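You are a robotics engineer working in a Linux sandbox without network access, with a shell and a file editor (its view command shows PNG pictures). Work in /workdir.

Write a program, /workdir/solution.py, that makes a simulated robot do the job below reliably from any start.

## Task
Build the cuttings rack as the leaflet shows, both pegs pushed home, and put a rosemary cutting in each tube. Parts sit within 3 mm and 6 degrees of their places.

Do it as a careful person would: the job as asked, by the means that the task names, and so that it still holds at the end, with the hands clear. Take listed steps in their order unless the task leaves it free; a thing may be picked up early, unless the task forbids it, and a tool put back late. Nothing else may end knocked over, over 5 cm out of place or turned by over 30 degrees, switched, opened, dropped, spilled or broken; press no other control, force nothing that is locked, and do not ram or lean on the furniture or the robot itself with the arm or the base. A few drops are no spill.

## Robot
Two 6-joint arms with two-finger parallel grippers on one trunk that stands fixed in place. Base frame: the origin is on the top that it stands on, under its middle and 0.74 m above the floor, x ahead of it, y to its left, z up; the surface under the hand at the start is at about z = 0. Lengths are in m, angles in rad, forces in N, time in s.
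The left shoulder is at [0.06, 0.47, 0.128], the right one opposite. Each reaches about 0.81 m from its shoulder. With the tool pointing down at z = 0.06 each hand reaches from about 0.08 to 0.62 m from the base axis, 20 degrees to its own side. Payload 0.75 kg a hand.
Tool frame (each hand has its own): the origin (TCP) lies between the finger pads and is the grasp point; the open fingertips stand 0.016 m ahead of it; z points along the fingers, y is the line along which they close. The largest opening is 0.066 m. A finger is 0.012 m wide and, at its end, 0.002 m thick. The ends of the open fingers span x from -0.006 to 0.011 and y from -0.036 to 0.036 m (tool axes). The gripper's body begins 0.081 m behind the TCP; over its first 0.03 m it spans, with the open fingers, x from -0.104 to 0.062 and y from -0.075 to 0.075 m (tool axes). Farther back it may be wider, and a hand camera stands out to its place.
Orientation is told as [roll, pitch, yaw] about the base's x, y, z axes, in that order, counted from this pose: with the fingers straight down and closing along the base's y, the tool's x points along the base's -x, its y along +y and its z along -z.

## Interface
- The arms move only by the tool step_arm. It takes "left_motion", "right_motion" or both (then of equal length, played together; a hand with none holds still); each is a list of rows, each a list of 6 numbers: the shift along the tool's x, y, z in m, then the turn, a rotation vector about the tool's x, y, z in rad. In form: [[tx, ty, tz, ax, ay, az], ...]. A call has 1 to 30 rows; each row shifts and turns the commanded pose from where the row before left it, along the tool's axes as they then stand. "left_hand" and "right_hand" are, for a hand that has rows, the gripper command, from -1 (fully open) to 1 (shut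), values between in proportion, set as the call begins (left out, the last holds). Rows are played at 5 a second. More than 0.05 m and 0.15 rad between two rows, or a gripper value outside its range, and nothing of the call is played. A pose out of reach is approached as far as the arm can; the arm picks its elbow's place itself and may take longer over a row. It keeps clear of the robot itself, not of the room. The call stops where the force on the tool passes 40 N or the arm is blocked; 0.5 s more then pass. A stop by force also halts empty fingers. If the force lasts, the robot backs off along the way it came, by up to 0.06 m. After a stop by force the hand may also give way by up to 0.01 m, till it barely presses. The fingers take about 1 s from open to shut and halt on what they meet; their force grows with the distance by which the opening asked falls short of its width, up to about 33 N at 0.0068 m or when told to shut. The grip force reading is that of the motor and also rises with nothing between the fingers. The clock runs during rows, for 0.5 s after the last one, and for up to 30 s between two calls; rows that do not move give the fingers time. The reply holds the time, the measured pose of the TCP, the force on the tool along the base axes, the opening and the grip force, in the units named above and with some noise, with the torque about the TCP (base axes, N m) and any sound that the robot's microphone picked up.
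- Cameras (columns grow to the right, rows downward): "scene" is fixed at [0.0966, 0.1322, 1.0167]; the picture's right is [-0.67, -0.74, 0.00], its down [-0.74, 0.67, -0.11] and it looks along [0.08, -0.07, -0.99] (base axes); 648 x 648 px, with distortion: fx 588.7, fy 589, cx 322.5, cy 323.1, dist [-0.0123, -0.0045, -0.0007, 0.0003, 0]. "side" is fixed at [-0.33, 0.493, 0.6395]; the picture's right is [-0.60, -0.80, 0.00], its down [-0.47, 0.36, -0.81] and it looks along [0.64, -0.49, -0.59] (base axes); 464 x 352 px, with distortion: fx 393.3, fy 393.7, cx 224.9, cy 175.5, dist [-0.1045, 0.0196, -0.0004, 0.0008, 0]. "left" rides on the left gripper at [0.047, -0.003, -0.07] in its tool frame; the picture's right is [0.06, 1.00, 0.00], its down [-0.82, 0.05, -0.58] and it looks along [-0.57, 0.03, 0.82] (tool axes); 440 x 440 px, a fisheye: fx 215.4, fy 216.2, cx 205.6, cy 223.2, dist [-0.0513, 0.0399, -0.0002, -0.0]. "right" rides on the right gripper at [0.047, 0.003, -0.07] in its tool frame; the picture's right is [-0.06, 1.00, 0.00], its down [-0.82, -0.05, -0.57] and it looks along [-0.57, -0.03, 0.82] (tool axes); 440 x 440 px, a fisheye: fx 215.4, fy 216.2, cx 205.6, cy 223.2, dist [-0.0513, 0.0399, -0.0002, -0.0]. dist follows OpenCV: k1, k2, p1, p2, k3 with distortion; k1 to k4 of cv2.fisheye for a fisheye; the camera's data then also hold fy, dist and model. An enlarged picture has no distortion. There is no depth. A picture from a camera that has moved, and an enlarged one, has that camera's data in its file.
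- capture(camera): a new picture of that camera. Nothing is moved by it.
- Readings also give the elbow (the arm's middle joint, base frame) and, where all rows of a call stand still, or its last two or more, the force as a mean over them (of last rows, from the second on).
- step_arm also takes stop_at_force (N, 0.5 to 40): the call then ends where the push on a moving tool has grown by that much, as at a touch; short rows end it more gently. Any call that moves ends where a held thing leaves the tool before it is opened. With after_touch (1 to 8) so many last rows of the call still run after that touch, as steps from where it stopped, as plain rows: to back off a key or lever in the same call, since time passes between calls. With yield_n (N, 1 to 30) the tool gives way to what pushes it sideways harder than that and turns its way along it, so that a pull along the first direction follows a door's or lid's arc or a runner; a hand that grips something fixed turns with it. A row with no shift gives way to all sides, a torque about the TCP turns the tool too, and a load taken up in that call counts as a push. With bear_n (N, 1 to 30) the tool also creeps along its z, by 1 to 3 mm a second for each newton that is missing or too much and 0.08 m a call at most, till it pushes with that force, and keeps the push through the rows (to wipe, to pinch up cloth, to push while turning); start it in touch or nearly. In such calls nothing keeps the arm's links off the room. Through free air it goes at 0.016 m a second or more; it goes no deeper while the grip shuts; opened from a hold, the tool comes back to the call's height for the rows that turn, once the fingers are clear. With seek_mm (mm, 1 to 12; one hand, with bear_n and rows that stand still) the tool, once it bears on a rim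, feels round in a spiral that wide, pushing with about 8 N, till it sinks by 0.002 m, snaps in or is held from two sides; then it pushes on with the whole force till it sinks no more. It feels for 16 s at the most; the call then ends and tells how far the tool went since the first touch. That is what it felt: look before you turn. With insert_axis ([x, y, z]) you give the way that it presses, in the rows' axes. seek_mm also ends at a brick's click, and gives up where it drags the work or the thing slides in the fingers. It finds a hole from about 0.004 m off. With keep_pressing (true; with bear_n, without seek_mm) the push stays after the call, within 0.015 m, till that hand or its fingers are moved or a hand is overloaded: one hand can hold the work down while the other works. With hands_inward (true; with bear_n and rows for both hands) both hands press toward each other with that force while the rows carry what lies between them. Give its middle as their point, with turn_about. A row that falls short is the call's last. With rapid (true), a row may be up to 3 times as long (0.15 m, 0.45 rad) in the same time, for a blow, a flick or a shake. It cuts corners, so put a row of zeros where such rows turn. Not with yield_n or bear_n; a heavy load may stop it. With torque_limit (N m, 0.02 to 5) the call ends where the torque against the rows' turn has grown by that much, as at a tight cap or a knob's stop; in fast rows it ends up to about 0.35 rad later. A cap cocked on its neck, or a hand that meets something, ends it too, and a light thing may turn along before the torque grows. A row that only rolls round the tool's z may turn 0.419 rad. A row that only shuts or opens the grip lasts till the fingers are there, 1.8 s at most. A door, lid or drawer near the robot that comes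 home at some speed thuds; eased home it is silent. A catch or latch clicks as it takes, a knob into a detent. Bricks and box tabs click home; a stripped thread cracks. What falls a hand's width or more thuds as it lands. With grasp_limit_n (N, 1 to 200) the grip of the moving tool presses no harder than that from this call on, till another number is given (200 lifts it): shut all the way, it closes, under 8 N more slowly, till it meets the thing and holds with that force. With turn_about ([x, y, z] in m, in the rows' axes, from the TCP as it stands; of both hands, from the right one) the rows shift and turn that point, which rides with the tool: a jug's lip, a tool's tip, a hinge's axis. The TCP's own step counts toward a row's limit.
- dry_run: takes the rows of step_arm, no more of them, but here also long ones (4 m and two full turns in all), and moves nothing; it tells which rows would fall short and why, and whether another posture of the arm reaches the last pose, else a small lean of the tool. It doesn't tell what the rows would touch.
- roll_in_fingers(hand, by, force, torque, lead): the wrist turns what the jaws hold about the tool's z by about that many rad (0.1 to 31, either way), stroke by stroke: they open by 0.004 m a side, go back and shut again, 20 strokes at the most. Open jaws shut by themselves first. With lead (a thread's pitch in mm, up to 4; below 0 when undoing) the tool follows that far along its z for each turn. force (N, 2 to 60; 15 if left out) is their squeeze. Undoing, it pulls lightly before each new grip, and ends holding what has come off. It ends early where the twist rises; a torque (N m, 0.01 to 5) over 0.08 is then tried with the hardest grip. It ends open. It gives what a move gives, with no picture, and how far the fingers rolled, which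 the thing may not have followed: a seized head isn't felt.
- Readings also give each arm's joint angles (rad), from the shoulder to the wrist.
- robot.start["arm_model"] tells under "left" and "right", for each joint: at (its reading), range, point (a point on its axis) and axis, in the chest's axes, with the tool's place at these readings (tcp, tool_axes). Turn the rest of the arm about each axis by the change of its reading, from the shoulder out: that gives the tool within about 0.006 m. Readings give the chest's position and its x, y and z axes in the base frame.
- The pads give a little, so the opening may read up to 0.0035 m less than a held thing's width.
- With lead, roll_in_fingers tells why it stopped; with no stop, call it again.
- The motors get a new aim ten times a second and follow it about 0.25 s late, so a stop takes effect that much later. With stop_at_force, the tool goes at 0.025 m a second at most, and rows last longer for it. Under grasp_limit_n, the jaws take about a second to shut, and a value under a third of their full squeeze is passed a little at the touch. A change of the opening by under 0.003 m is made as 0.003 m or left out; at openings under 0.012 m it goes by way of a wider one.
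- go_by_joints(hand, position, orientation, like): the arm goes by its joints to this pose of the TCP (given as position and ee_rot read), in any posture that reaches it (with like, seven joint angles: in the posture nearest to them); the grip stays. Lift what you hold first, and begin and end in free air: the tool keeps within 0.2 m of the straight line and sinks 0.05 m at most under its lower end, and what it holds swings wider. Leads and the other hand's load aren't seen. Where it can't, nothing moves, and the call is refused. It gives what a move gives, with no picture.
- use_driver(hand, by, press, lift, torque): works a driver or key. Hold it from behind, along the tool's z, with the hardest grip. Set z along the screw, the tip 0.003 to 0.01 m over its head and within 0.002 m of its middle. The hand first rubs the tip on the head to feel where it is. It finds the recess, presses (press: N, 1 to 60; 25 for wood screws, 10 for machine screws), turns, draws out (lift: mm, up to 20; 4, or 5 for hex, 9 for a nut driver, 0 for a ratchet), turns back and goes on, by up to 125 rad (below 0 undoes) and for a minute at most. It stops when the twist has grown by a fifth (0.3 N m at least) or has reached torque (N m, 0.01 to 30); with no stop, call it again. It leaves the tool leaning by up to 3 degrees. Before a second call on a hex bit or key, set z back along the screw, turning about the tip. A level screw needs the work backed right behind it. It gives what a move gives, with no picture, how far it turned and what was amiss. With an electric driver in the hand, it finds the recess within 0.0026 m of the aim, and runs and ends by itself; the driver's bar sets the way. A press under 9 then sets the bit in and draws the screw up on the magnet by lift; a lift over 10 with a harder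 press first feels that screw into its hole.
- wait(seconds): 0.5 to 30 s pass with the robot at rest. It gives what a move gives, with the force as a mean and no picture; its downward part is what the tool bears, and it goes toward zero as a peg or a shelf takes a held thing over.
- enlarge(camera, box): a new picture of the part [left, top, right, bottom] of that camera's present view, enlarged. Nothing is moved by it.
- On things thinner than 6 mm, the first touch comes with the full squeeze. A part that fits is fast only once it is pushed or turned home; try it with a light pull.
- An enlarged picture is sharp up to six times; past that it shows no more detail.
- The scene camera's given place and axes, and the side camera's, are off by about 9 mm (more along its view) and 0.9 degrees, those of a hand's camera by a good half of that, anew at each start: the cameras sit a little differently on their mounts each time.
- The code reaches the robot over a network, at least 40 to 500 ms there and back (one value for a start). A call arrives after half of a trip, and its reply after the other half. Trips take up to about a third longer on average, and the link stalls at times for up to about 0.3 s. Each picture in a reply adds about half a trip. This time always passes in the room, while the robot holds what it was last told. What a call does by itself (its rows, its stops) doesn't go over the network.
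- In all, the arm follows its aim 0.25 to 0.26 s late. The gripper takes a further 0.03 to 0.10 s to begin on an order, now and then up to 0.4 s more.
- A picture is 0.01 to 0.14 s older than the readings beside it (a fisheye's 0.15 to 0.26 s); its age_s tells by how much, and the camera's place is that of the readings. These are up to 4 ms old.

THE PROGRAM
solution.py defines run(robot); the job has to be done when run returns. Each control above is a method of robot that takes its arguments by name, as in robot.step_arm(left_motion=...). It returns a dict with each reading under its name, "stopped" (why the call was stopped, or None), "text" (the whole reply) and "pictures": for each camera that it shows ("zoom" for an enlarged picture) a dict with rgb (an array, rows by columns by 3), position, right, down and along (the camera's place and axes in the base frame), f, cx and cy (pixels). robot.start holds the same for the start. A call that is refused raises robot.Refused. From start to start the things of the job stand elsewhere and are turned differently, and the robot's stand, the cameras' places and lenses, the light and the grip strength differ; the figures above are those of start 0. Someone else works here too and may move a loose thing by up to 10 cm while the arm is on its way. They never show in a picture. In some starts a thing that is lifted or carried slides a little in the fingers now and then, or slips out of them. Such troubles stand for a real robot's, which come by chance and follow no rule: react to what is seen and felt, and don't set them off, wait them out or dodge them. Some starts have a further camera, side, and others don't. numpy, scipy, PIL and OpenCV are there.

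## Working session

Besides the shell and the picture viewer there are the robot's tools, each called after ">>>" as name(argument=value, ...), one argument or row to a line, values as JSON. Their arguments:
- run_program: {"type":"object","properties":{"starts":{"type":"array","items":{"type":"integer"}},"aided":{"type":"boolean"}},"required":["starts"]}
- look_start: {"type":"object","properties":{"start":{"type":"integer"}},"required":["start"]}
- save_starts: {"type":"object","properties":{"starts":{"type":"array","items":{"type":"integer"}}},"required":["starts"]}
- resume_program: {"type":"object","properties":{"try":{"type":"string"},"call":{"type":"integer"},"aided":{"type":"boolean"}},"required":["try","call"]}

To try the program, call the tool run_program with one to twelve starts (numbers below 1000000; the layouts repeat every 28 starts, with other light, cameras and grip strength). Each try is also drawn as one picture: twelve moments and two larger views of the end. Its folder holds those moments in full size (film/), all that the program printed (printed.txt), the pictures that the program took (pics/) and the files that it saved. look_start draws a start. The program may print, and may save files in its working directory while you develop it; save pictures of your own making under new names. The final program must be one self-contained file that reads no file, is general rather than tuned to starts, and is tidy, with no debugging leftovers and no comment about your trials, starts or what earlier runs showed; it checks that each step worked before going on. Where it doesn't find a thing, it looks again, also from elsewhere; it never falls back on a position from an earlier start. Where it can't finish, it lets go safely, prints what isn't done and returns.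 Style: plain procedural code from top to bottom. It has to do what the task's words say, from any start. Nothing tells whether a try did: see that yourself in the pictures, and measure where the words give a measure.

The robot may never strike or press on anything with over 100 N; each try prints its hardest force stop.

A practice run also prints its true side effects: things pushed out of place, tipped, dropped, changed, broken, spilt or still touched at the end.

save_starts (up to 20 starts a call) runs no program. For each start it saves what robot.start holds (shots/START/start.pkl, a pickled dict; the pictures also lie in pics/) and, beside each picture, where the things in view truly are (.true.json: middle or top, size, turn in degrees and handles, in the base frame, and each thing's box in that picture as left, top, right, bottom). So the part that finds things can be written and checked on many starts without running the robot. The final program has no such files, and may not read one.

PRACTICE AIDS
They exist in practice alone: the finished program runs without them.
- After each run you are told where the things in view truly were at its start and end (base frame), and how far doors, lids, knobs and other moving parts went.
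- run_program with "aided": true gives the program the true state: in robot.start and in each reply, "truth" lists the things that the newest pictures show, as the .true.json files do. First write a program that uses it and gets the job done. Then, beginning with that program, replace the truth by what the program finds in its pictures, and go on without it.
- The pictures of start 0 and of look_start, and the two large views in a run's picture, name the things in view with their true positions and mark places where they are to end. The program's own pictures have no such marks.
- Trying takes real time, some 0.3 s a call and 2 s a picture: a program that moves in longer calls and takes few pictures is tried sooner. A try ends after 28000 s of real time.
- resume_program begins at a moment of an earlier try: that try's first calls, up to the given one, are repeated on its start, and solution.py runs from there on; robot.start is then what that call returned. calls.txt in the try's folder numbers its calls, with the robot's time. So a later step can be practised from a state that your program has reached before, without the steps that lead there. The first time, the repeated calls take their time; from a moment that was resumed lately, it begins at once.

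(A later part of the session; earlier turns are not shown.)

```bash
cd /workdir && cat src/p6_finding.py src/p7_calibrating.py
```

```text
# ---------------------------------------------------------------- finding things

def middle_of(shape, T):
    return apply(T, (shape.low + shape.high) / 2)


def size_of(shape):
    return norm(shape.high - shape.low) / 2


def views_of(pics, things, others, margin=0.02):
    """A view for each picture and each thing (shape, pose), with whatever may hide that thing."""
    return [(cut_out(pic, middle_of(shape, T), size_of(shape) + margin), shape,
             [*others, *(other for other in things if other[1] is not T)]) for pic in pics for shape, T in things]


def fit_things(pics, things, others, spread, frame=None):
    """Fits things as one rigid body. spread is the doubt in shift and turn, along the axes of the frame."""
    frame = pose(p=middle_of(*things[0])) if frame is None else frame
    views = views_of(pics, things, others, 0.015 + 3 * max(spread[:3]))

    def change(x):
        return frame @ small(x * spread) @ inv(frame)

    def place(x):
        moved = change(x)
        return [(pic.camera, moved @ T) for pic in pics for _, T in things]

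    fit = polish(views, place, search(views, place, np.zeros(6)))
    fit.change = change(fit.x)
    return fit


def doubt(across, height, tilt, turn):
    return np.array([across, across, height, tilt, tilt, turn])


def unexplained(pic, things):
    """A mask of the picture without the edges of the known things and without the print on the leaflet."""
    mask = np.ones(pic.rgb.shape[:2], np.float32)
    for shape, T, edges in things:
        for pixel in project(pic, edges).round().astype(int).tolist():
            cv2.circle(mask, pixel, 2, 0, -1)
        if shape is SHAPES["leaflet"] and apply(inv(pic.camera) @ T, shape.corners)[:, 2].min() > 0.02:
            cv2.fillConvexPoly(mask, cv2.convexHull(project(pic, apply(T, shape.corners)).round().astype(np.int32)), 0)
    return mask


def sweep(pic, kind, spots, reach, known, rest=None):
    """Matches of a part that rests on the table, turned any way, within reach of the spots; the best come first."""
    shape, size, matches, given = SHAPES[kind], size_of(SHAPES[kind]), [], []
    known = [(other, T, apply(T, visible_edges(pic, pic.camera, other, T, [])[0])) for other, T in known]
    for spot in spots:
        near = cut_out(pic, spot, reach + size, 0.003 if size > 0.1 else 0.0012)
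        half = int(reach * near.focus[0] / norm(spot - near.camera[:3, 3])) + 1
        maps = np.pad(edge_maps(near, 2) * unexplained(near, known), ((0, 0), (half, half), (half, half)))
        windows = np.lib.stride_tricks.sliding_window_view(maps, (2 * half + 1,) * 2, (1, 2))
        for turn in [0.0] if kind in ("tank", "mast") else np.arange(0, 2 * np.pi, 0.075 if size > 0.1 else 0.17):
            T = pose(rz(turn), spot) @ (RESTS[kind] if rest is None else rest)
            points, pixels, normals = visible_edges(near, near.camera, shape, T, [])
            if len(points) > 0.15 * len(shape.points):
                every = slice(None, None, len(points) // 90 + 1)
                score = windows[direction_index(normals[every]), *(pixels[every, ::-1].T + 0.5).astype(int)].mean(0)
                row, column = np.unravel_index(score.argmax(), score.shape)
                middle = apply(T, points).mean(0)
                moved = on_plane(near, project(near, middle) + [column - half, row - half], middle[2])
                matches.append((score.max(), shifted(T, moved - middle)))
    for _, T in sorted(matches, key=lambda match: -match[0]):
        ends = apply(T, [shape.low, shape.high])
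        if all(norm(other - ends).max() > 0.3 * size for other in given):
            given.append(ends)
            yield T


def grid(low, high, step, z=0.0):
    """Spots that cover a rectangle."""
    xs, ys = (np.linspace(a, b, 2 * int(np.ceil((b - a) / step)) + 1)[1::2] for a, b in zip(low, high))
    return [np.array([x, y, z]) for x in xs for y in ys]


def lying(kind, turn, height):
    """A part's pose when it lies with its middle over the origin."""
    return shifted(pose(turn), UP * height - turn @ middle_of(SHAPES[kind], np.eye(4)))


PLATES = ("base", "cutting holder", "tube holder", "rail")
RESTS = {kind: np.eye(4) for kind in (*PLATES, "leaflet", "tank", "mast")}
RESTS.update({kind: lying(kind, ry(np.pi / 2), height)
              for kind, height in (("upright", 0.008), ("peg", 0.01), ("tube", 0.0125), ("cutting", 0.0145))})
OTHER_RESTS = {"upright": [lying("upright", ry(np.pi / 2) @ rz(np.pi / 2), 0.023), np.eye(4)], "tube": [np.eye(4)]}
STOCKED = {("tube holder", "upright"): [(30, 60, 24)], ("cutting holder", "upright"): [(-30, 60, 34)],
           ("tube holder", "tube"): [(-30, y, 4) for y in STOCK],
           ("cutting holder", "cutting"): [(30, y, 50) for y in STOCK]}
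WANTED = {**dict.fromkeys(("leaflet", *PLATES, "tank"), 1), "upright": 2, "peg": 2, "tube": 4, "cutting": 4}
# The share of a part's edges that must show: to find it anew, and to bear it out where it is known to be.
TO_FIND = {**dict.fromkeys(PLATES, 0.6), "leaflet": 0.3, "tank": 0.45, "upright": 0.48, "peg": 0.53, "tube": 0.36,
           "cutting": 0.45}
TO_SEE = {**dict.fromkeys(PLATES, 0.48), "leaflet": 0.24, "tank": 0.36, "upright": 0.32, "peg": 0.4, "tube": 0.2,
          "cutting": 0.28}
TABLE, BEHIND = ((-0.05, -0.6), (0.63, 0.6)), ((0.45, -0.25), (0.7, 0.35))


def rests_of(kind):
    return [RESTS[kind], *OTHER_RESTS.get(kind, [])]


def chroma(pic):
    """How much redder and how much bluer than green each pixel is, counted from the colour of the table."""
    if "chroma" not in pic.cache:
        value = np.log(cv2.GaussianBlur(pic.rgb.astype(np.float32), (0, 0), 0.8) + 4)
        tint = value[..., ::2] - value[..., 1:2]
        pixels = project(pic, np.array(grid((0.05, -0.3), (0.45, 0.45), 0.01)))
        pixels = pixels[in_picture(pic, pixels)]
        table = sample(tint, pixels[None])[0] if len(pixels) > 20 else tint.reshape(-1, 2)
        warm = table[:, 0] - table[:, 1]
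        pic.cache["chroma"] = tint - np.median(table[warm >= np.median(warm)], 0)
    return pic.cache["chroma"]


def greenery(pic):
    red, blue = np.moveaxis(chroma(pic), 2, 0)
    return np.clip((-red - 0.5 * np.maximum(blue, 0) - 0.15) / 0.15, 0, 1)


def leafy(pic, T, others):
    """How well the colours bear out a cutting at T: green where its leaves are and none on its cork."""
    share = []
    for heights, radius in ((np.linspace(0.02, 0.048, 8), 0.004), (np.linspace(-0.004, 0.01, 4), 0.006)):
        points = apply(T, [(x * radius, y * radius, z) for z in heights for x, y in ((1, 0), (0, 1), (-1, 0), (0, -1))])
        seen = in_sight(pic, points, others)
        share.append(sample(greenery(pic), project(pic, points[seen])[None]).mean() if seen.sum() > 5 else 0.3)
    return float(np.clip(share[0] / 0.35, 0, 1) * np.clip(1.3 - 2 * share[1], 0, 1))


def green_spots(pic):
    """Places on the table with about as much green as a cutting has."""
    green = cv2.morphologyEx((greenery(pic) > 0.5).astype(np.uint8), cv2.MORPH_CLOSE, np.ones((5, 5), np.uint8))
    _, _, stats, middles = cv2.connectedComponentsWithStats(green)
    spots = [(on_plane(pic, middle, 0.015), area) for middle, area in zip(middles[1:], stats[1:, 4])]
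    return [spot * [1, 1, 0] for spot, area in spots if (spot[:2] > TABLE[0]).all() and (spot[:2] < TABLE[1]).all()
            and 4e-5 < area * (norm(spot - pic.camera[:3, 3]) / pic.focus[0]) ** 2 < 2.5e-3]


def collides(job, shape, T):
    """Whether a part at T would take up room that the table, the robot or a known part takes."""
    if apply(T, shape.corners)[:, 2].min() < -5 * job.height_doubt and size_of(shape) < 0.1:
        return True
    middle = (shape.low + shape.high) / 2
    points = apply(T, middle + 0.7 * (shape.points[::5] - middle))
    for other, at in solids(job) + robot_body(job):
        local = apply(inv(at), points)
        inside = outside(other.solids, local) < 0
        if other.holes and other is not shape:
            inside &= outside(other.holes, local) > 0
        if inside.mean() > 0.25:
            return True
    return False


def appraise(job, pics, kind, T, spread, but=()):
    """Fits a part near T. Gives how well the pictures bear it out, and its pose."""
    fit = fit_things(pics, [(SHAPES[kind], T)], solids(job, but), spread)
    return fit.support * min(1, fit.count / 40), fit.change @ T


def guesses(job, pic, kind):
    """Batches of poses in which a part may be, from the likeliest to a search of the whole table."""
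    holders = [part for part in standing(job) if part.kind.endswith("holder")]

    def best(count, spots, reach):
        matches = sweep(pic, kind, spots, reach, solids(job))
        return list(islice((T for T in matches if not collides(job, SHAPES[kind], T)), count))

    def tiles(area, step):
        return [spot for spot in grid(*area, step) if in_picture(pic, project(pic, spot))
                and (not pic.blinds or norm(spot - pic.camera[:3, 3]) < 0.42)]

    yield ([part.pose for part in job.parts if part.kind == kind and part.state == "lost"]
           + [holder.pose @ pose(p=np.array(at) * MM) for holder in holders for at in STOCKED.get((holder.kind, kind), [])]
           + [job.base.pose @ spot.pose for spot in job.places if spot.kind == kind and spot.begun and not spot.part])
    if kind == "leaflet":
        yield best(1, grid(*BEHIND, 0.07), 0.035)
    elif kind == "tank":
        yield best(8, tiles(TABLE, 0.05), 0.025)
    else:
        if kind == "cutting":
            yield [T for spot in green_spots(pic) for T in best(4, [spot], 0.04)]
        if kind == "peg":
            yield best(6, [apply(holder.pose, spot) for holder in holders
                           for spot in grid((-0.07, -0.13), (0.07, 0.13), 0.14, holder.shape.high[2])], 0.07)
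        if not pic.blinds:
            yield best(8, tiles(TABLE, 0.17), 0.085)
        yield best(16, tiles(TABLE, 0.08), 0.04)


def make_part(kind, T):
    """A part is loose, held, set or lost."""
    return Record(kind=kind, shape=SHAPES[kind], pose=T, state="loose")


def loose(job, kind):
    return [part for part in job.parts if part.kind == kind and part.state == "loose"]


def missing(job, kind):
    return sum(part.kind == kind and part.state != "lost" for part in job.parts) < WANTED[kind]


def trust(job, pics, kind, T):
    """How far to trust a new find: not in another part's room, less where one was lost, a cutting only by its green."""
    shape = SHAPES[kind]
    if collides(job, shape, T):
        return 0.0
    lost = [middle_of(shape, part.pose) for part in job.parts if part.kind == kind and part.state == "lost"]
    green = np.median([leafy(pic, T, solids(job)) for pic in pics]) if kind == "cutting" else 1.0
    return green * 0.9 ** sum(norm(middle_of(shape, T) - spot) < 0.015 for spot in lost)


def find(job, pic, kind, batches=None):
    """Adds the missing parts of a kind that the picture shows, going through so many batches of guesses."""
    shape = SHAPES[kind]
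    for batch in islice(guesses(job, pic, kind), batches) if missing(job, kind) else ():
        spread = doubt(0.003, job.height_doubt, 0.003, 0.04 if size_of(shape) > 0.1 else 0.08)
        fits = [appraise(job, [pic], kind, T, spread) for T in batch if not collides(job, shape, T)]
        for score, T in sorted([(score * trust(job, [pic], kind, T), T) for score, T in fits], key=lambda fit: -fit[0]):
            DEBUG(kind, score, T)
            if score > TO_FIND[kind] and not collides(job, shape, T):
                job.parts.append(make_part(kind, T))
                if not missing(job, kind):
                    return


def what_is_new(pic, before):
    """The picture with all that has not changed since an earlier one blurred away."""
    now, then = (np.log(cv2.GaussianBlur(seen.rgb.astype(np.float32), (0, 0), 1.5) + 8) for seen in (pic, before))
    changed = np.abs(now - then - np.median(now - then, (0, 1))).max(2) > 0.2
    mask = cv2.GaussianBlur(cv2.dilate(np.float32(changed), np.ones((9, 9))), (0, 0), 3)[..., None]
    rgb = mask * pic.rgb + (1 - mask) * cv2.GaussianBlur(pic.rgb, (0, 0), 8)
    return Record(**{**vars(pic), "rgb": rgb.astype(np.uint8), "cache": {}})


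def likeness(pic, shape, T):
    """A quick score of how well a picture shows a shape at T."""
    _, pixels, normals = visible_edges(pic, pic.camera, shape, T, [])
    return edge_maps(pic, 3)[direction_index(normals), *(pixels[:, ::-1].T + 0.5).astype(int)].sum() / (len(pixels) + 20)


def locate(job, pics, kind, matches, eye):
    """Fits a part that looks like one of the matches from the eye, but may lean or lie higher. Gives score and pose."""
    shape, starts = SHAPES[kind], []
    for T in matches * (1200 // len(matches)):
        middle, tip = middle_of(shape, T), rot(job.rng.normal(size=3) * [0.45, 0.45, 0.1] * job.rng.random())
        lift = (eye - middle) / (eye - middle)[2] * job.rng.uniform(0, 0.07)
        starts.append(pose(tip, middle + lift) @ pose(p=-middle) @ T)
    starts.sort(key=lambda T: -sum(likeness(pic, shape, T) for pic in pics))
    fits = [appraise(job, pics, kind, T, doubt(0.003, 0.003, 0.12, 0.1)) for T in starts[:12]]
    return max([(score * trust(job, pics, kind, T), T) for score, T in fits], key=lambda fit: fit[0])


def level_scene_camera(job, pic):
    """Corrects the scene camera's height and tilt, from the big flat parts all lying on one table."""
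    plates, given = standing(job), pic.camera
    tops = [apply(part.pose, UP * part.shape.high[2]) for part in plates]
    views = [(cut_out(pic, top, 0.18), part.shape, [(SHAPES["mast"], job.mast)]) for part, top in zip(plates, tops)]
    table = np.median([part.pose[2, 3] for part in plates])

    def place(x):
        turn, eye, placed = rot([0.016 * x[0], 0.016 * x[1], 0]), given[:3, 3] + UP * (0.006 * x[2] - table), []
        for part, top, own in zip(plates, tops, x[3:].reshape(-1, 3)):
            ray, height = turn @ (top - given[:3, 3]), part.shape.high[2]
            spot = eye + ray * (height - eye[2]) / ray[2] + [*0.002 * own[:2], -height]
            placed.append((pose(turn @ given[:3, :3], eye), pose(rz(heading(part.pose) + 0.01 * own[2]), spot)))
        return placed

    fit = polish(views, place, np.zeros(3 + 3 * len(plates)), (3, 2, 2, 1.5, 1, 1))
    for part, (camera, T) in zip(plates, place(fit.x)):
        part.pose, pic.camera = T, camera
    job.lenses["scene"].camera, job.height_doubt = pic.camera, 0.001


def find_mast(job, pic):
    """Notes where the picture shows the foot of the robot's own mast, as all places count from that picture."""
    for T in islice(sweep(pic, "mast", [np.zeros(3)], 0.035, []), 1):
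        score, T = appraise(job, [pic], "mast", T, doubt(0.003, 0.0005, 0.001, 0.001))
        DEBUG('mast', score, T)
        job.mast = T if score > 0.4 else job.mast


# ---------------------------------------------------------------- calibrating

def camera_slope(arm, q):
    """How the tool's pose, in its own frame, changes with each of the arm's errors."""
    back = inv(tool_pose(arm, q))
    changes = [back @ tool_pose(arm, q, arm.errors + change) for change in 1e-4 * np.eye(18)]
    return np.array([[*T[:3, 3], *rotvec(T[:3, :3])] for T in changes]).T / 1e-4


POSE_NOISE = np.diag([0.0004] * 3 + [0.0012] * 3) ** 2


def calibration_postures(job, arm, count, rng):
    """Postures that look at the base from above and that together tell the most about the arm's errors."""
    options = []
    for _ in range(3000):
        turn = rz(arm.side * rng.uniform(-0.3, 1.9)) @ ry(-rng.uniform(-0.1, 1.1)) @ DOWN @ rz(rng.uniform(-np.pi, np.pi))
        target = job.base.pose[:3, 3] + [rng.uniform(0, 0.08), -arm.side * rng.uniform(0, 0.2), 0]
        T = pose(turn, target - turn @ [-0.1, 0, 1] * rng.uniform(0.2, 0.34))
        q = joints_for(arm, T)
        if q is not None and strain(q) < 0.8 and T[2, 3] > 0.2 and len(options) < 80:
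            _, known, clutter = gaps(job, arm_balls(arm, q, WIDEST))
            if known.min() > 0.029 and T[0, 3] < 0.4:
                options.append((q, camera_slope(arm, q)))
    spread, chosen = np.diag(ARM_ERRORS ** 2), []
    for _ in range(min(count, len(options))):
        gains = [np.linalg.slogdet(J @ spread @ J.T + POSE_NOISE)[1] for _, J in options]
        q, J = options.pop(int(np.argmax(gains)))
        spread = spread - spread @ J.T @ np.linalg.solve(J @ spread @ J.T + POSE_NOISE, J @ spread)
        chosen.append(q)
    ordered = [arm.q]
    while chosen:
        ordered.append(chosen.pop(int(np.argmin([path_length(arm, ordered[-1], q) for q in chosen]))))
    return ordered[1:]


def fit_mount(arm, pics):
    """Finds where the camera sits on the hand, from how it sees the fingertips."""
    shape, spread = fingertip_shape(pics[0].opening), doubt(0.0045, 0.0045, 0.007, 0.007)
    views = [(Record(**{**vars(pic), "blinds": []}), shape, []) for pic in pics]

    def place(x):
        return [(arm.mount @ small(x * spread), np.eye(4))] * len(views)

    fit = polish(views, place, search(views, place, np.zeros(6)))
    arm.mount = place(fit.x)[0][0]
    return fit.support


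def learn_from(job, arm, pic):
    """One Kalman step on the arm's errors, from where a picture shows the big parts. Tells whether it fitted."""
    J, tool = camera_slope(arm, pic.q), tool_pose(arm, pic.q)
    root = np.linalg.cholesky(J @ arm.spread @ J.T + POSE_NOISE)
    things = [(part.shape, part.pose) for part in standing(job) if part.kind in PLATES]
    others = solids(job)
    views = [(seat(arm, pic), shape, [other for other in others if other[1] is not T]) for shape, T in things]

    def place(x):
        camera = tool @ small(root @ x) @ arm.mount
        return [(camera, T) for _, T in things]

    fit = polish(views, place, search(views, place, search(views, place, np.zeros(6)), 600))
    DEBUG('learn', fit.support, fit.count, fit.x)
    if fit.support < 0.5 or fit.count < 80 or norm(fit.x) > 7:
        return False
    gain = arm.spread @ J.T @ np.linalg.inv(root).T
    arm.errors = arm.errors + gain @ fit.x
    arm.spread = arm.spread - gain @ (np.eye(6) - fit.covariance) @ gain.T
    return True


def calibrate(job, arm):
    """Looks at the table from several postures and fits the arm's errors. Gives the pictures."""
    pics, rng = [], np.random.default_rng(0)
    for _ in range(3):
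        for q in calibration_postures(job, arm, 8, rng):
            travel(job, arm, q)
            pics.append(hand_picture(job, arm))
        fit_mount(arm, pics)
        for _ in range(2):
            arm.spread = np.diag(ARM_ERRORS ** 2)
            good = [pic for pic in pics if learn_from(job, arm, pic)]
        if len(good) >= 6:
            return [seat(arm, pic) for pic in good]
    raise Setback(f"the {arm.name} hand's pictures do not match the table")


def free_depth(job, pic):
    """For each pixel, how far the view is known to be free: to the bare table, to a known part or not at all."""
    light, (red, blue) = pic.rgb.max(2), np.moveaxis(chroma(pic), 2, 0)
    wood = (red > -0.1) & (blue < 0.14) & (light > 0.25 * np.percentile(light, 75))
    patch = np.ones((pic.rgb.shape[0] // 130 * 2 + 1,) * 2, np.uint8)
    depth = cv2.morphologyEx(9 * wood.astype(np.float32), cv2.MORPH_OPEN, patch)
    parts = [apply(inv(pic.camera) @ T, shape.corners) for shape, T in solids(job)]
    covers = sorted([(norm(X).max() + GRID_STEP, X) for X in parts if X[:, 2].min() > 0.02], key=lambda cover: -cover[0])
    for far, X in covers + [(0.0, apply(T, shape.corners)) for shape, T in pic.blinds]:
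        cv2.fillConvexPoly(depth, cv2.convexHull(to_pixel(pic, X).round().astype(np.int32)), far)
    return cv2.erode(cv2.morphologyEx(depth, cv2.MORPH_CLOSE, patch), np.ones((3, 3), np.uint8))


def map_clutter(job, pics):
    """Distances to whatever else stands on the table: all room that the pictures so far do not show to be free."""
    points = GRID_LOW + GRID_STEP * np.moveaxis(np.indices(GRID_SIZE), 0, -1).reshape(-1, 3)
    for pic in pics:
        pixels = project(pic, points)
        seen = in_picture(pic, pixels)
        free = free_depth(job, pic)[tuple(pixels[seen].round().astype(int).T[::-1])]
        job.votes[seen] += (norm(points[seen] - pic.camera[:3, 3]) < free) * (1 if pic.blinds else 2)
    filled = np.logical_and.accumulate(job.votes.reshape(GRID_SIZE) < 2, 2)
    job.clutter = GRID_STEP * np.where(filled, 0.5 - distance_transform_edt(filled), distance_transform_edt(~filled) - 0.5)


def face_the_lettering(job, pics):
    """Turns the base's frame so that its lettered side, from which the leaflet shows the pegs going in, is at -y."""
    contrast = {-1: [], 1: []}
    for pic in pics:
        eye = apply(inv(job.base.pose), pic.camera[:3, 3])
        side = int(np.sign(eye[1]))
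        face = np.array([(x, 0.045 * side, z) for x in np.arange(-0.07, 0.07, 0.001) for z in np.arange(0.007, 0.018, 0.002)])
        points = apply(job.base.pose, face)
        seen = in_sight(pic, points, solids(job, [job.base]))
        if seen.mean() > 0.6 and side * unit(eye - face.mean(0))[1] > 0.3:
            light = sample(pic.rgb.mean(2, dtype=np.float32), project(pic, points[seen])[None]) + 10
            contrast[side].append(np.percentile(light, 92) / np.percentile(light, 25))
    DEBUG('letters', contrast)
    near, far = (np.median(contrast[side] + [1.35]) for side in (-1, 1))
    if far > near:
        job.base.pose = job.base.pose @ pose(rz(np.pi))
```

```bash
cd /workdir && cat src/p8_planning.py src/pz_main.py
```

```text
# ---------------------------------------------------------------- planning

def grip(width, closing, height, reach, lean, cost, aside=0.0, widest=66):
    """A way to hold a part. The fingers close at that height on its axis, or aside of it, and reach so far past it.

    All in mm and degrees. They close along one of the part's axes; along x or y and with no lean they point along its -z.
    """
    turn = {"x": rz(np.pi / 2), "y": np.eye(3), "z": rx(np.pi / 2), "-z": rx(-np.pi / 2)}[closing] @ DOWN @ ry(np.radians(lean))
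    pad = np.array([3.5 + aside, 0, 16 - reach]) * MM
    in_tool = inv(pose(turn, UP * height * MM - turn @ pad))
    return Record(width=width * MM, widest=widest * MM, pad=pad, in_tool=in_tool, cost=cost)


# Grips from which the hand's camera sees the place, grips that only shift a part, and the shut fingers on a peg's head.
LEANS, ACROSS, ENDS = range(-45, 91, 15), (-120, -105, -90, -75, -60, 60, 75, 90, 105, 120), ("z", "-z")
SETTING_GRIPS = {
    "upright": [grip(16, "x", 96, 13, lean, (lean / 50) ** 2) for lean in LEANS]
    + [grip(46, "y", 60, 3, lean, 3) for lean in LEANS if abs(lean) > 30],
    "rail": [grip(50, "y", 8 + abs(lean) / 12, 4.5, lean, (lean / 35) ** 2) for lean in LEANS if lean < 60],
    "peg": [grip(20, "y", 15, 5.5, lean, ((abs(lean) - 90) / 40) ** 2 + 0.2 * (lean > 0)) for lean in (*ACROSS, -45, 45)],
    "tube": [grip(25, "y", 110, 10 - abs(lean) / 20, lean, (lean / 70) ** 2) for lean in LEANS],
    "cutting": [grip(29, "y", 9.3, 5, lean, ((abs(lean) - 60) / 45) ** 2) for lean in (-45, -30, 60, 75, 90)],
}
SHIFTING_GRIPS = {
    "upright": [grip(46, "y", 50, 5 - abs(abs(lean) - 90) / 10, lean, 0) for lean in ACROSS] + SETTING_GRIPS["upright"],
    "rail": SETTING_GRIPS["rail"],
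    "peg": SETTING_GRIPS["peg"] + [grip(28, axis, 14, -5.5, lean, 2.5) for axis in ENDS for lean in range(-30, 31, 15)]
    + [grip(28, axis, 14, 5, lean, 0.5, 12.5 + abs(lean) / 20) for axis in ENDS for lean in (-15, 0, 15)],
    "tube": [grip(25, "y", height, 6, lean, 0) for lean in ACROSS for height in (30, 62, 95)] + SETTING_GRIPS["tube"],
    "cutting": [grip(29, "y", 8, 4.5, lean, ((abs(lean) - 90) / 60) ** 2) for lean in (*ACROSS, -135, -45, 45, 135)]
    + [grip(24, axis, 2, reach, 0, cost, aside, 32) for axis in ENDS for reach, aside, cost in ((6.5, 10.2, 0.7), (5, -11, 1.5), (-3.5, 0, 3))]
    + [grip(14, axis, 7, -10.4, 0, 6, 0, 24) for axis in ENDS],
}
PRESSES = [grip(0, "y", 28 + 6 * abs(np.sin(np.radians(lean))), 0, lean, ((lean + 45) / 45) ** 2)
           for lean in (-45, -60, -30, -75, -90, 45, 60, 75)]
TURNS = {"upright": 2, "rail": 2, "peg": 4, "tube": 24, "cutting": 24}
LOOK_BACK, HOVER = 0.06, 0.02


def place(kind, at, depth, mouth, into, turn=np.eye(3)):
    """A place in the base's frame. The part goes in by depth; its close fit begins at mouth, both in mm."""
    return Record(kind=kind, pose=pose(turn, np.array(at) * MM), depth=depth * MM, mouth=mouth * MM, into=into,
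                  part=None, begun=False)


def rack_places():
    return ([place("upright", (x, 0, 8), 16, 16, "base") for x in SLOTS] + [place("rail", (0, 0, 84), 37, 37, "upright")]
            + [place("peg", (x, -25, 8 + PEG_HOLE), 42, 42, "upright", rx(np.pi / 2)) for x in SLOTS]
            + [place("tube", (x, 0, 8), 92, 92, "rail") for x in SOCKETS]
            + [place("cutting", (x, 0, 133), 44, 10, "tube") for x in SOCKETS])


def joined(spot, other):
    """Whether the parts in two places hold each other."""
    return "rail" in (spot.kind, other.kind) or spot.pose[0, 3] == other.pose[0, 3]


def backed(T, by):
    return shifted(T, -T[:3, 2] * by)


def goal_of(job, spot):
    """A place as a goal: the part's pose, the shift from which it goes in, and an extra cost."""
    T = job.base.pose @ spot.pose
    return T, T[:3, 2] * (spot.depth + HOVER), 0.0


def sticks_in(job, spot, kind, T):
    """Whether a part at T sticks in a place, home or not."""
    off = inv(job.base.pose @ spot.pose) @ T
    return spot.kind == kind and norm(off[:2, 3]) < 0.01 and off[2, 3] < spot.depth + 0.005 and off[2, 2] > 0.9


def way_out(job, kind, T):
    """The shift that frees a part at T: back out of its place if it sticks in one, else straight up."""
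    for spot in job.places:
        if sticks_in(job, spot, kind, T):
            goal, way_in, _ = goal_of(job, spot)
            return way_in - goal[:3, 2] * (inv(goal) @ T)[2, 3]
    return UP * (0.076 if T[2, 2] > 0.9 and kind != "rail" else 0.04)


def stations(arm, poses):
    """Joint angles for tool poses along one move and how awkward they are, or None if the arm cannot do it well."""
    postures = []
    for T in poses:
        q = joints_for(arm, T)
        if q is None or q[2] < 0.5 or q[4] < 0.25 or (q - JOINT_LOW).min() < 0.06 or (JOINT_HIGH - q).min() < 0.04:
            return None
        postures.append(q)
    stops = sum(np.abs(postures - stop).max(1).min() < 0.25 for stop in arm.stops)
    return (max(map(strain, postures)) + 3 * stops, postures) if np.ptp(postures, axis=0).max() < 1 else None


def crowding(job, arm, postures, opening, but):
    """The cost of how near the arm comes to other things, infinite at a touch. In the last posture the hand is wide open."""
    balls = np.vstack([arm_balls(arm, q, WIDEST if q is postures[-1] else opening) for q in postures])
    (table, known, clutter), body = gaps(job, balls, but), balls[:, 3] > 0.01
    near = np.minimum(table[body].min(), known[body].min() + job.slack), known[~body].min() + job.slack
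    if near[0] < 0.004 or near[1] < 0.001 or table.min() < 0.0012:
        return np.inf
    return np.maximum(0, 1 - np.array([*near, clutter.min()]) / [0.018, 0.007, 0.012]) ** 2 @ [4, 4, 3]


def cheapest(job, arm, options, hold, limit):
    """The best of some moves (tool poses, the part's pose, extra cost, parts to leave out), with its finger opening."""
    reachable = [(found[0] + extra, found[1], T, but) for poses, T, extra, but in options
                 if extra < limit and (found := stations(arm, poses))]
    best = Record(cost=limit, pose=None)
    for cost, postures, T, but in sorted(reachable, key=lambda option: option[0]):
        for room, tight in ((0.016, 0), (0.01, 0.3), (0.006, 1), (0.003, 4)):
            if cost + tight < best.cost:
                opening = min(hold.width + room, hold.widest)
                total = cost + tight + crowding(job, arm, postures, opening, but)
                if total < best.cost:
                    best = Record(cost=total, pose=T, opening=opening, parts=but)
    return best


def turned(T, count):
    """A pose turned about its own z in so many even steps."""
    return [T @ pose(rz(2 * np.pi * k / count)) for k in range(count)]


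def picks(job, parts, arm, hold):
    """The moves that take one of the parts with a grip. At a cost, the fingers may brush loose cuttings aside."""
    for part in parts:
        out = way_out(job, part.kind, part.pose)
        tried = sum(0.3 + 1.2 * (name == arm.name and other is hold) for at, name, other in job.tried
                    if norm(at - middle_of(part.shape, part.pose)) < 0.015)
        for T in turned(part.pose, TURNS[part.kind]):
            tool = T @ inv(hold.in_tool)
            if tool[2, 2] < -0.1 and abs(tool[2, 1]) < 0.8:
                poses = [tool, backed(tool, 0.025), shifted(tool, out), backed(tool, LOOK_BACK)]
                yield poses, T, 3 * tool[2, 1] ** 2 + tried, [part]
                yield poses, T, 3 * tool[2, 1] ** 2 + tried + 10, [part, *loose(job, "cutting")]


def puts(goals, turns, in_tool):
    """The moves that take a held part to one of the goals."""
    for goal, way_in, extra in goals:
        for T in turned(goal, turns):
            tool = T @ inv(in_tool)
            if tool[2, 2] < 0.2:
                yield [tool, shifted(tool, way_in / 2), shifted(tool, way_in), backed(tool, LOOK_BACK)], T, extra, []


def plan(job, parts, goals, grips, limit):
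    """The best arm and grip to take one of the parts to one of the goals."""
    best, kind = Record(cost=limit, arm=None), parts[0].kind
    for hold in sorted(grips[kind], key=lambda hold: hold.cost):
        for arm in job.arms:
            pick = cheapest(job, arm, picks(job, parts, arm, hold), hold, best.cost - hold.cost)
            if pick.pose is not None:
                put = cheapest(job, arm, puts(goals, TURNS[kind], hold.in_tool), hold, best.cost - hold.cost - pick.cost)
                if put.pose is not None:
                    best = Record(cost=hold.cost + pick.cost + put.cost, arm=arm, hold=hold, pick=pick, put=put)
    return best


def resting_goals(job, kind):
    """Goals for putting a part down, turned any way, on the two emptiest spots of the table."""
    spots = np.array(grid((0.2, -0.2), (0.48, 0.3), 0.02, 0.02))
    room = np.minimum(*gaps(job, np.insert(spots, 3, 0.1, 1))[1:]) - 0.1 * norm(spots[:, :2] - (0.33, 0.0))
    chosen = spots[room.argmax()], spots[(room - (norm(spots - spots[room.argmax()]) < 0.06)).argmax()]
    poses = [pose(rz(k * np.pi / 4), spot * [1, 1, 0] + MM * UP) @ rest for spot in chosen for rest in rests_of(kind)
             for k in range(8)]
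    return [(T, 0.04 * UP, 0.0) for T in poses
            if np.min(gaps(job, np.insert(apply(T, SHAPES[kind].points), 3, 0, 1))[1:]) > 0.008]


def plan_shift(job, parts, spot, limit):
    """The best way to lay one of the parts down elsewhere, so that it can be set in from there."""
    goals, then = [], Record(**{**vars(job), "parts": [part for part in job.parts if part is not parts[0]]})
    for T, way_in, _ in resting_goals(job, spot.kind):
        onward = plan(then, [make_part(spot.kind, T)], [goal_of(job, spot)], SETTING_GRIPS, min(limit, 5 + 2500 * job.slack))
        if onward.arm:
            goals.append((T, way_in, onward.cost))
    return plan(job, parts, goals, SHIFTING_GRIPS, limit)


def easiest_pick(job, part):
    """The cost of the easiest way to get a part off the table."""
    cost = 20.0
    for hold in SHIFTING_GRIPS[part.kind]:
        for arm in job.arms:
            cost = cheapest(job, arm, picks(job, [part], arm, hold), hold, cost).cost
    return cost


def vantage(job, point, distance):
    """A free arm and an easy, clear posture from which it looks down on a point, from a side drawn by lot; or None."""
    side, best = job.rng.uniform(-np.pi, np.pi), (np.inf, None)
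    for arm in [arm for arm in job.arms if not arm.held] * 300:
        lean, aside, roll = job.rng.uniform([0.1, -np.pi, -np.pi], [0.7, np.pi, np.pi])
        camera = rz(side + aside) @ ry(lean) @ DOWN @ rz(roll)
        turn = camera @ ry(0.35)
        q = joints_for(arm, pose(turn, point - camera[:, 2] * distance - turn @ arm.mount[:3, 3]))
        if q is not None and (cost := strain(q) + abs(lean - 0.45) + 0.3 * abs(aside)) < best[0]:
            if np.min(gaps(job, arm_balls(arm, q, WIDEST))) > 0.02:
                best = cost, (arm, q)
    return best[1]


# ---------------------------------------------------------------- the job

def look_around(job, kind):
    """Searches the table from the hands for the missing parts of a kind, beginning round the rack."""
    spots = grid((0.1, -0.45), (0.55, 0.55), 0.25)
    for spot in sorted(spots, key=lambda spot: norm(spot - job.last_seen)):
        if missing(job, kind) and (pic := look_down(job, spot, 0.32)):
            find(job, pic, kind)


def track_down(job, pic, kind):
    """Looks from the hands at what is new in a scene picture, for a missing part that has fallen any way."""
    new, shape, fits = what_is_new(pic, job.first_scene), SHAPES[kind], []
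    spots = [spot for spot in grid(*TABLE, 0.14) if in_picture(pic, project(pic, spot))]
    sweeps = [sweep(new, kind, spots, 0.07, solids(job), rest) for rest in rests_of(kind)]
    matches = [T for alike in islice(zip(*sweeps), 3) for T in alike]
    while matches and all(score < TO_FIND[kind] + 0.1 for score, _ in fits):
        spot = middle_of(shape, matches[0])
        near = [T for T in matches if norm(middle_of(shape, T) - spot) < 0.06]
        matches = [T for T in matches if norm(middle_of(shape, T) - spot) >= 0.06]
        if pics := looks_down(job, 3, spot, 0.26):
            fits.append(locate(job, pics, kind, near, pic.camera[:3, 3]))
            DEBUG('locate', kind, *fits[-1])
    score, T = max(fits, key=lambda fit: fit[0], default=(0.0, None))
    if score > TO_FIND[kind]:
        job.parts.append(make_part(kind, T))


def get_ready(job):
    """Finds the parts, calibrates both arms and maps what else stands on the table."""
    job.parts, job.first_scene = [], (pic := scene_picture(job))
    for kind in ("leaflet", *PLATES):
        find(job, pic, kind)
    look_around(job, "base")
    if not loose(job, "base"):
        raise Setback("the base is not to be seen")
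    job.parts = [part for part in job.parts if part.kind in PLATES]
    level_scene_camera(job, pic)
    find_mast(job, pic)
    job.base = loose(job, "base")[0]
    job.base.state = "set"
    for kind in WANTED:
        find(job, pic, kind)
    pics = [pic] + [seen for arm in job.arms for seen in calibrate(job, arm)]
    map_clutter(job, pics)
    face_the_lettering(job, pics)
    job.ready = True


def find_rack(job, pic):
    """Finds the rack again where someone has moved it."""
    was, firm = job.base.pose, [job.base] + [spot.part for spot in job.places[:3] if spot.part]
    spots, fits = grid(was[:2, 3] - 0.15, was[:2, 3] + 0.15, 0.15), []
    for T in [was] + list(islice(sweep(pic, "base", spots, 0.075, []), 6)):
        move_rack(job, T if T[:3, 0] @ was[:3, 0] > 0 else T @ pose(rz(np.pi)))
        fit = fit_things([pic], [(part.shape, part.pose) for part in firm], solids(job, firm), doubt(0.003, 0.001, 0.003, 0.04))
        fits.append((fit.support + 0.05 * (T is was), fit.change @ job.base.pose))
    score, T = max(fits, key=lambda fit: fit[0])
    DEBUG('findrack', [round(float(f[0]), 2) for f in fits], (T - was)[:3, 3] * 1000)
    move_rack(job, T if score > 0.45 else was)


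def survey(job):
    """Looks over the table again: checks where the parts are and finds those that are missing."""
    pic = scene_picture(job)
    find_rack(job, pic)
    for part in standing(job):
        if part.state == "loose":
            score, T = appraise(job, [pic], part.kind, part.pose, doubt(0.002, 0.001, 0.003, 0.02), [part])
            DEBUG('survey', part.kind, score, (T - part.pose)[:3, 3] * 1000)
            if score < TO_SEE[part.kind]:
                part.state = "lost"
    for kind in WANTED:
        find(job, pic, kind, 1)
        if kind in SQUEEZE and missing(job, kind) and any(part.kind == kind and part.state == "lost" for part in job.parts):
            track_down(job, pic, kind)
        find(job, pic, kind)


def get_clear(job, arm):
    """Takes a hand away from what it is close to, with its part if it still has one and if that comes free."""
    if arm.held and slipped_out(arm):
        job.last_seen, arm.held.state, arm.held = held_pose(arm)[:3, 3], "lost", None
    load = arm.held and (arm.held.shape, arm.in_tool)
    if np.min(gaps(job, arm_balls(arm, arm.q, arm.opening, load))) < 0.015:
        away = way_out(job, arm.held.kind, held_pose(arm)) if arm.held else -0.04 * tool_pose(arm)[:3, 2]
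        try:
            slide(job, arm, shifted(tool_pose(arm), away), 0.3)
        except Setback:
            if arm.held:
                let_go(job, arm, arm.opening + 0.008)


def recover(job):
    """Gets the hands clear after a setback and takes stock."""
    note(job, job.robot.wait(seconds=2.0))
    for arm in job.arms:
        get_clear(job, arm)
    survey(job)
    check_seats(job, job.places)


def next_place(job):
    """The leaflet's next step. Like parts go in from right to left, but for the cuttings, which come from the right."""
    empty = [spot for spot in job.places if spot.part is None]
    alike = [spot for spot in empty if spot.kind == empty[0].kind]
    return min(alike, key=lambda spot: goal_of(job, spot)[0][1, 3] * (-1 if spot.kind == "cutting" else 1), default=None)


def move_over(job, shift):
    pick_up(job, shift)
    lay_down(job, shift.arm, [(shift.put.pose, 0.04 * UP, 0.0)])


def free_cuttings(job):
    """Lays those cuttings elsewhere that the finished rack would shut in."""
    rack = [make_part(spot.kind, job.base.pose @ spot.pose) for spot in job.places if spot.kind != "cutting"]
    for part in loose(job, "cutting"):
        later = easiest_pick(Record(**{**vars(job), "parts": job.parts + rack}), part)
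        if later > 5 and later > easiest_pick(job, part) + 3 and (shift := plan_shift(job, [part], job.places[-1], later)).arm:
            move_over(job, shift)


def advance(job, spot):
    """Fills a place, or lays a part for it where it is easier to take."""
    for arm in job.arms:
        if arm.held:
            return set_in(job, arm, spot) if arm.held.kind == spot.kind and arm.goes < 2 else put_aside(job, arm)
    if not loose(job, spot.kind):
        look_around(job, spot.kind)
    parts = [part for part in loose(job, spot.kind) if sticks_in(job, spot, part.kind, part.pose)] or loose(job, spot.kind)
    if not parts:
        raise Setback(f"no {spot.kind} is to be seen")
    if spot.kind == "tube":
        parts = [part for part in parts if part.pose[2, 2] > 0.9] or [mouth_found(job, parts[0])]
    for limit, job.slack in ((10.0, 0.0), (30.0, 0.0), (30.0, 0.002), (30.0, 0.004)):
        direct = plan(job, parts, [goal_of(job, spot)], SETTING_GRIPS, limit)
        shift = plan_shift(job, parts, spot, direct.cost - 2) if direct.cost > 3.5 else Record(arm=None)
        DEBUG('plan', spot.kind, job.slack * 1000, direct.arm and direct.arm.name, direct.cost, direct.arm and np.degrees(angle(direct.hold.in_tool[:3, 2], -UP)), shift.arm and (shift.arm.name, shift.cost, shift.hold.width * 1000, shift.hold.pad * 1000))
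        if shift.arm:
            return move_over(job, shift)
        if direct.arm:
            return pick_up(job, direct)
        for part in parts:
            look_over(job, part)
    raise Setback(f"no {spot.kind} can be gripped where it is")


def work(job):
    """Goes through the leaflet's steps that are left, and checks the whole at the end."""
    if not any(spot.part for spot in job.places) and not in_hand(job):
        free_cuttings(job)
    while spot := next_place(job):
        advance(job, spot)
        if spot.kind == "peg" and all(other.part for other in job.places if other.kind == "peg"):
            secure_pegs(job)
    check_seats(job, job.places)
    secure_pegs(job)


def carry_out(job):
    """Works through the job, taking stock after each setback. Tells whether it is done."""
    for attempt in range(20):
        try:
            if not job.ready:
                get_ready(job)
            elif attempt:
                recover(job)
            work(job)
            return True
        except (Setback, job.robot.Refused) as setback:
            DEBUG('setback', setback)
            print(f"Setback: {setback}")
    return False


def withdraw(job, arm):
    """Puts down what the hand may still hold and takes the arm aside."""
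    try:
        get_clear(job, arm)
        if arm.held:
            put_aside(job, arm)
        park(job, arm)
    except (Setback, job.robot.Refused) as setback:
        print(f"Setback: {setback}")


def build(robot):
    start = robot.start
    job = Record(robot=robot, arms=[make_arm(start, "left", -1), make_arm(start, "right", 1)],
                 lenses={name: make_picture(data) for name, data in start["pictures"].items()},
                 parts=[], base=None, mast=np.eye(4), places=rack_places(), first_scene=None, height_doubt=0.01,
                 clutter=np.zeros(GRID_SIZE) + GRID_LOW[2] + GRID_STEP * np.arange(GRID_SIZE[2]) - 0.15,
                 votes=np.zeros(np.prod(GRID_SIZE)), last_seen=np.array([0.3, 0.0, 0.0]),
                 tried=[], slack=0.0, ready=False, rng=np.random.default_rng(0))
    robot.job = job
    done = carry_out(job)
    for arm in job.arms:
        withdraw(job, arm)
    empty = [spot.kind for spot in job.places if spot.part is None]
    print("The rack is built and planted." if done else f"Not done: {', '.join(empty) or 'the last check of the pegs'}.")
```

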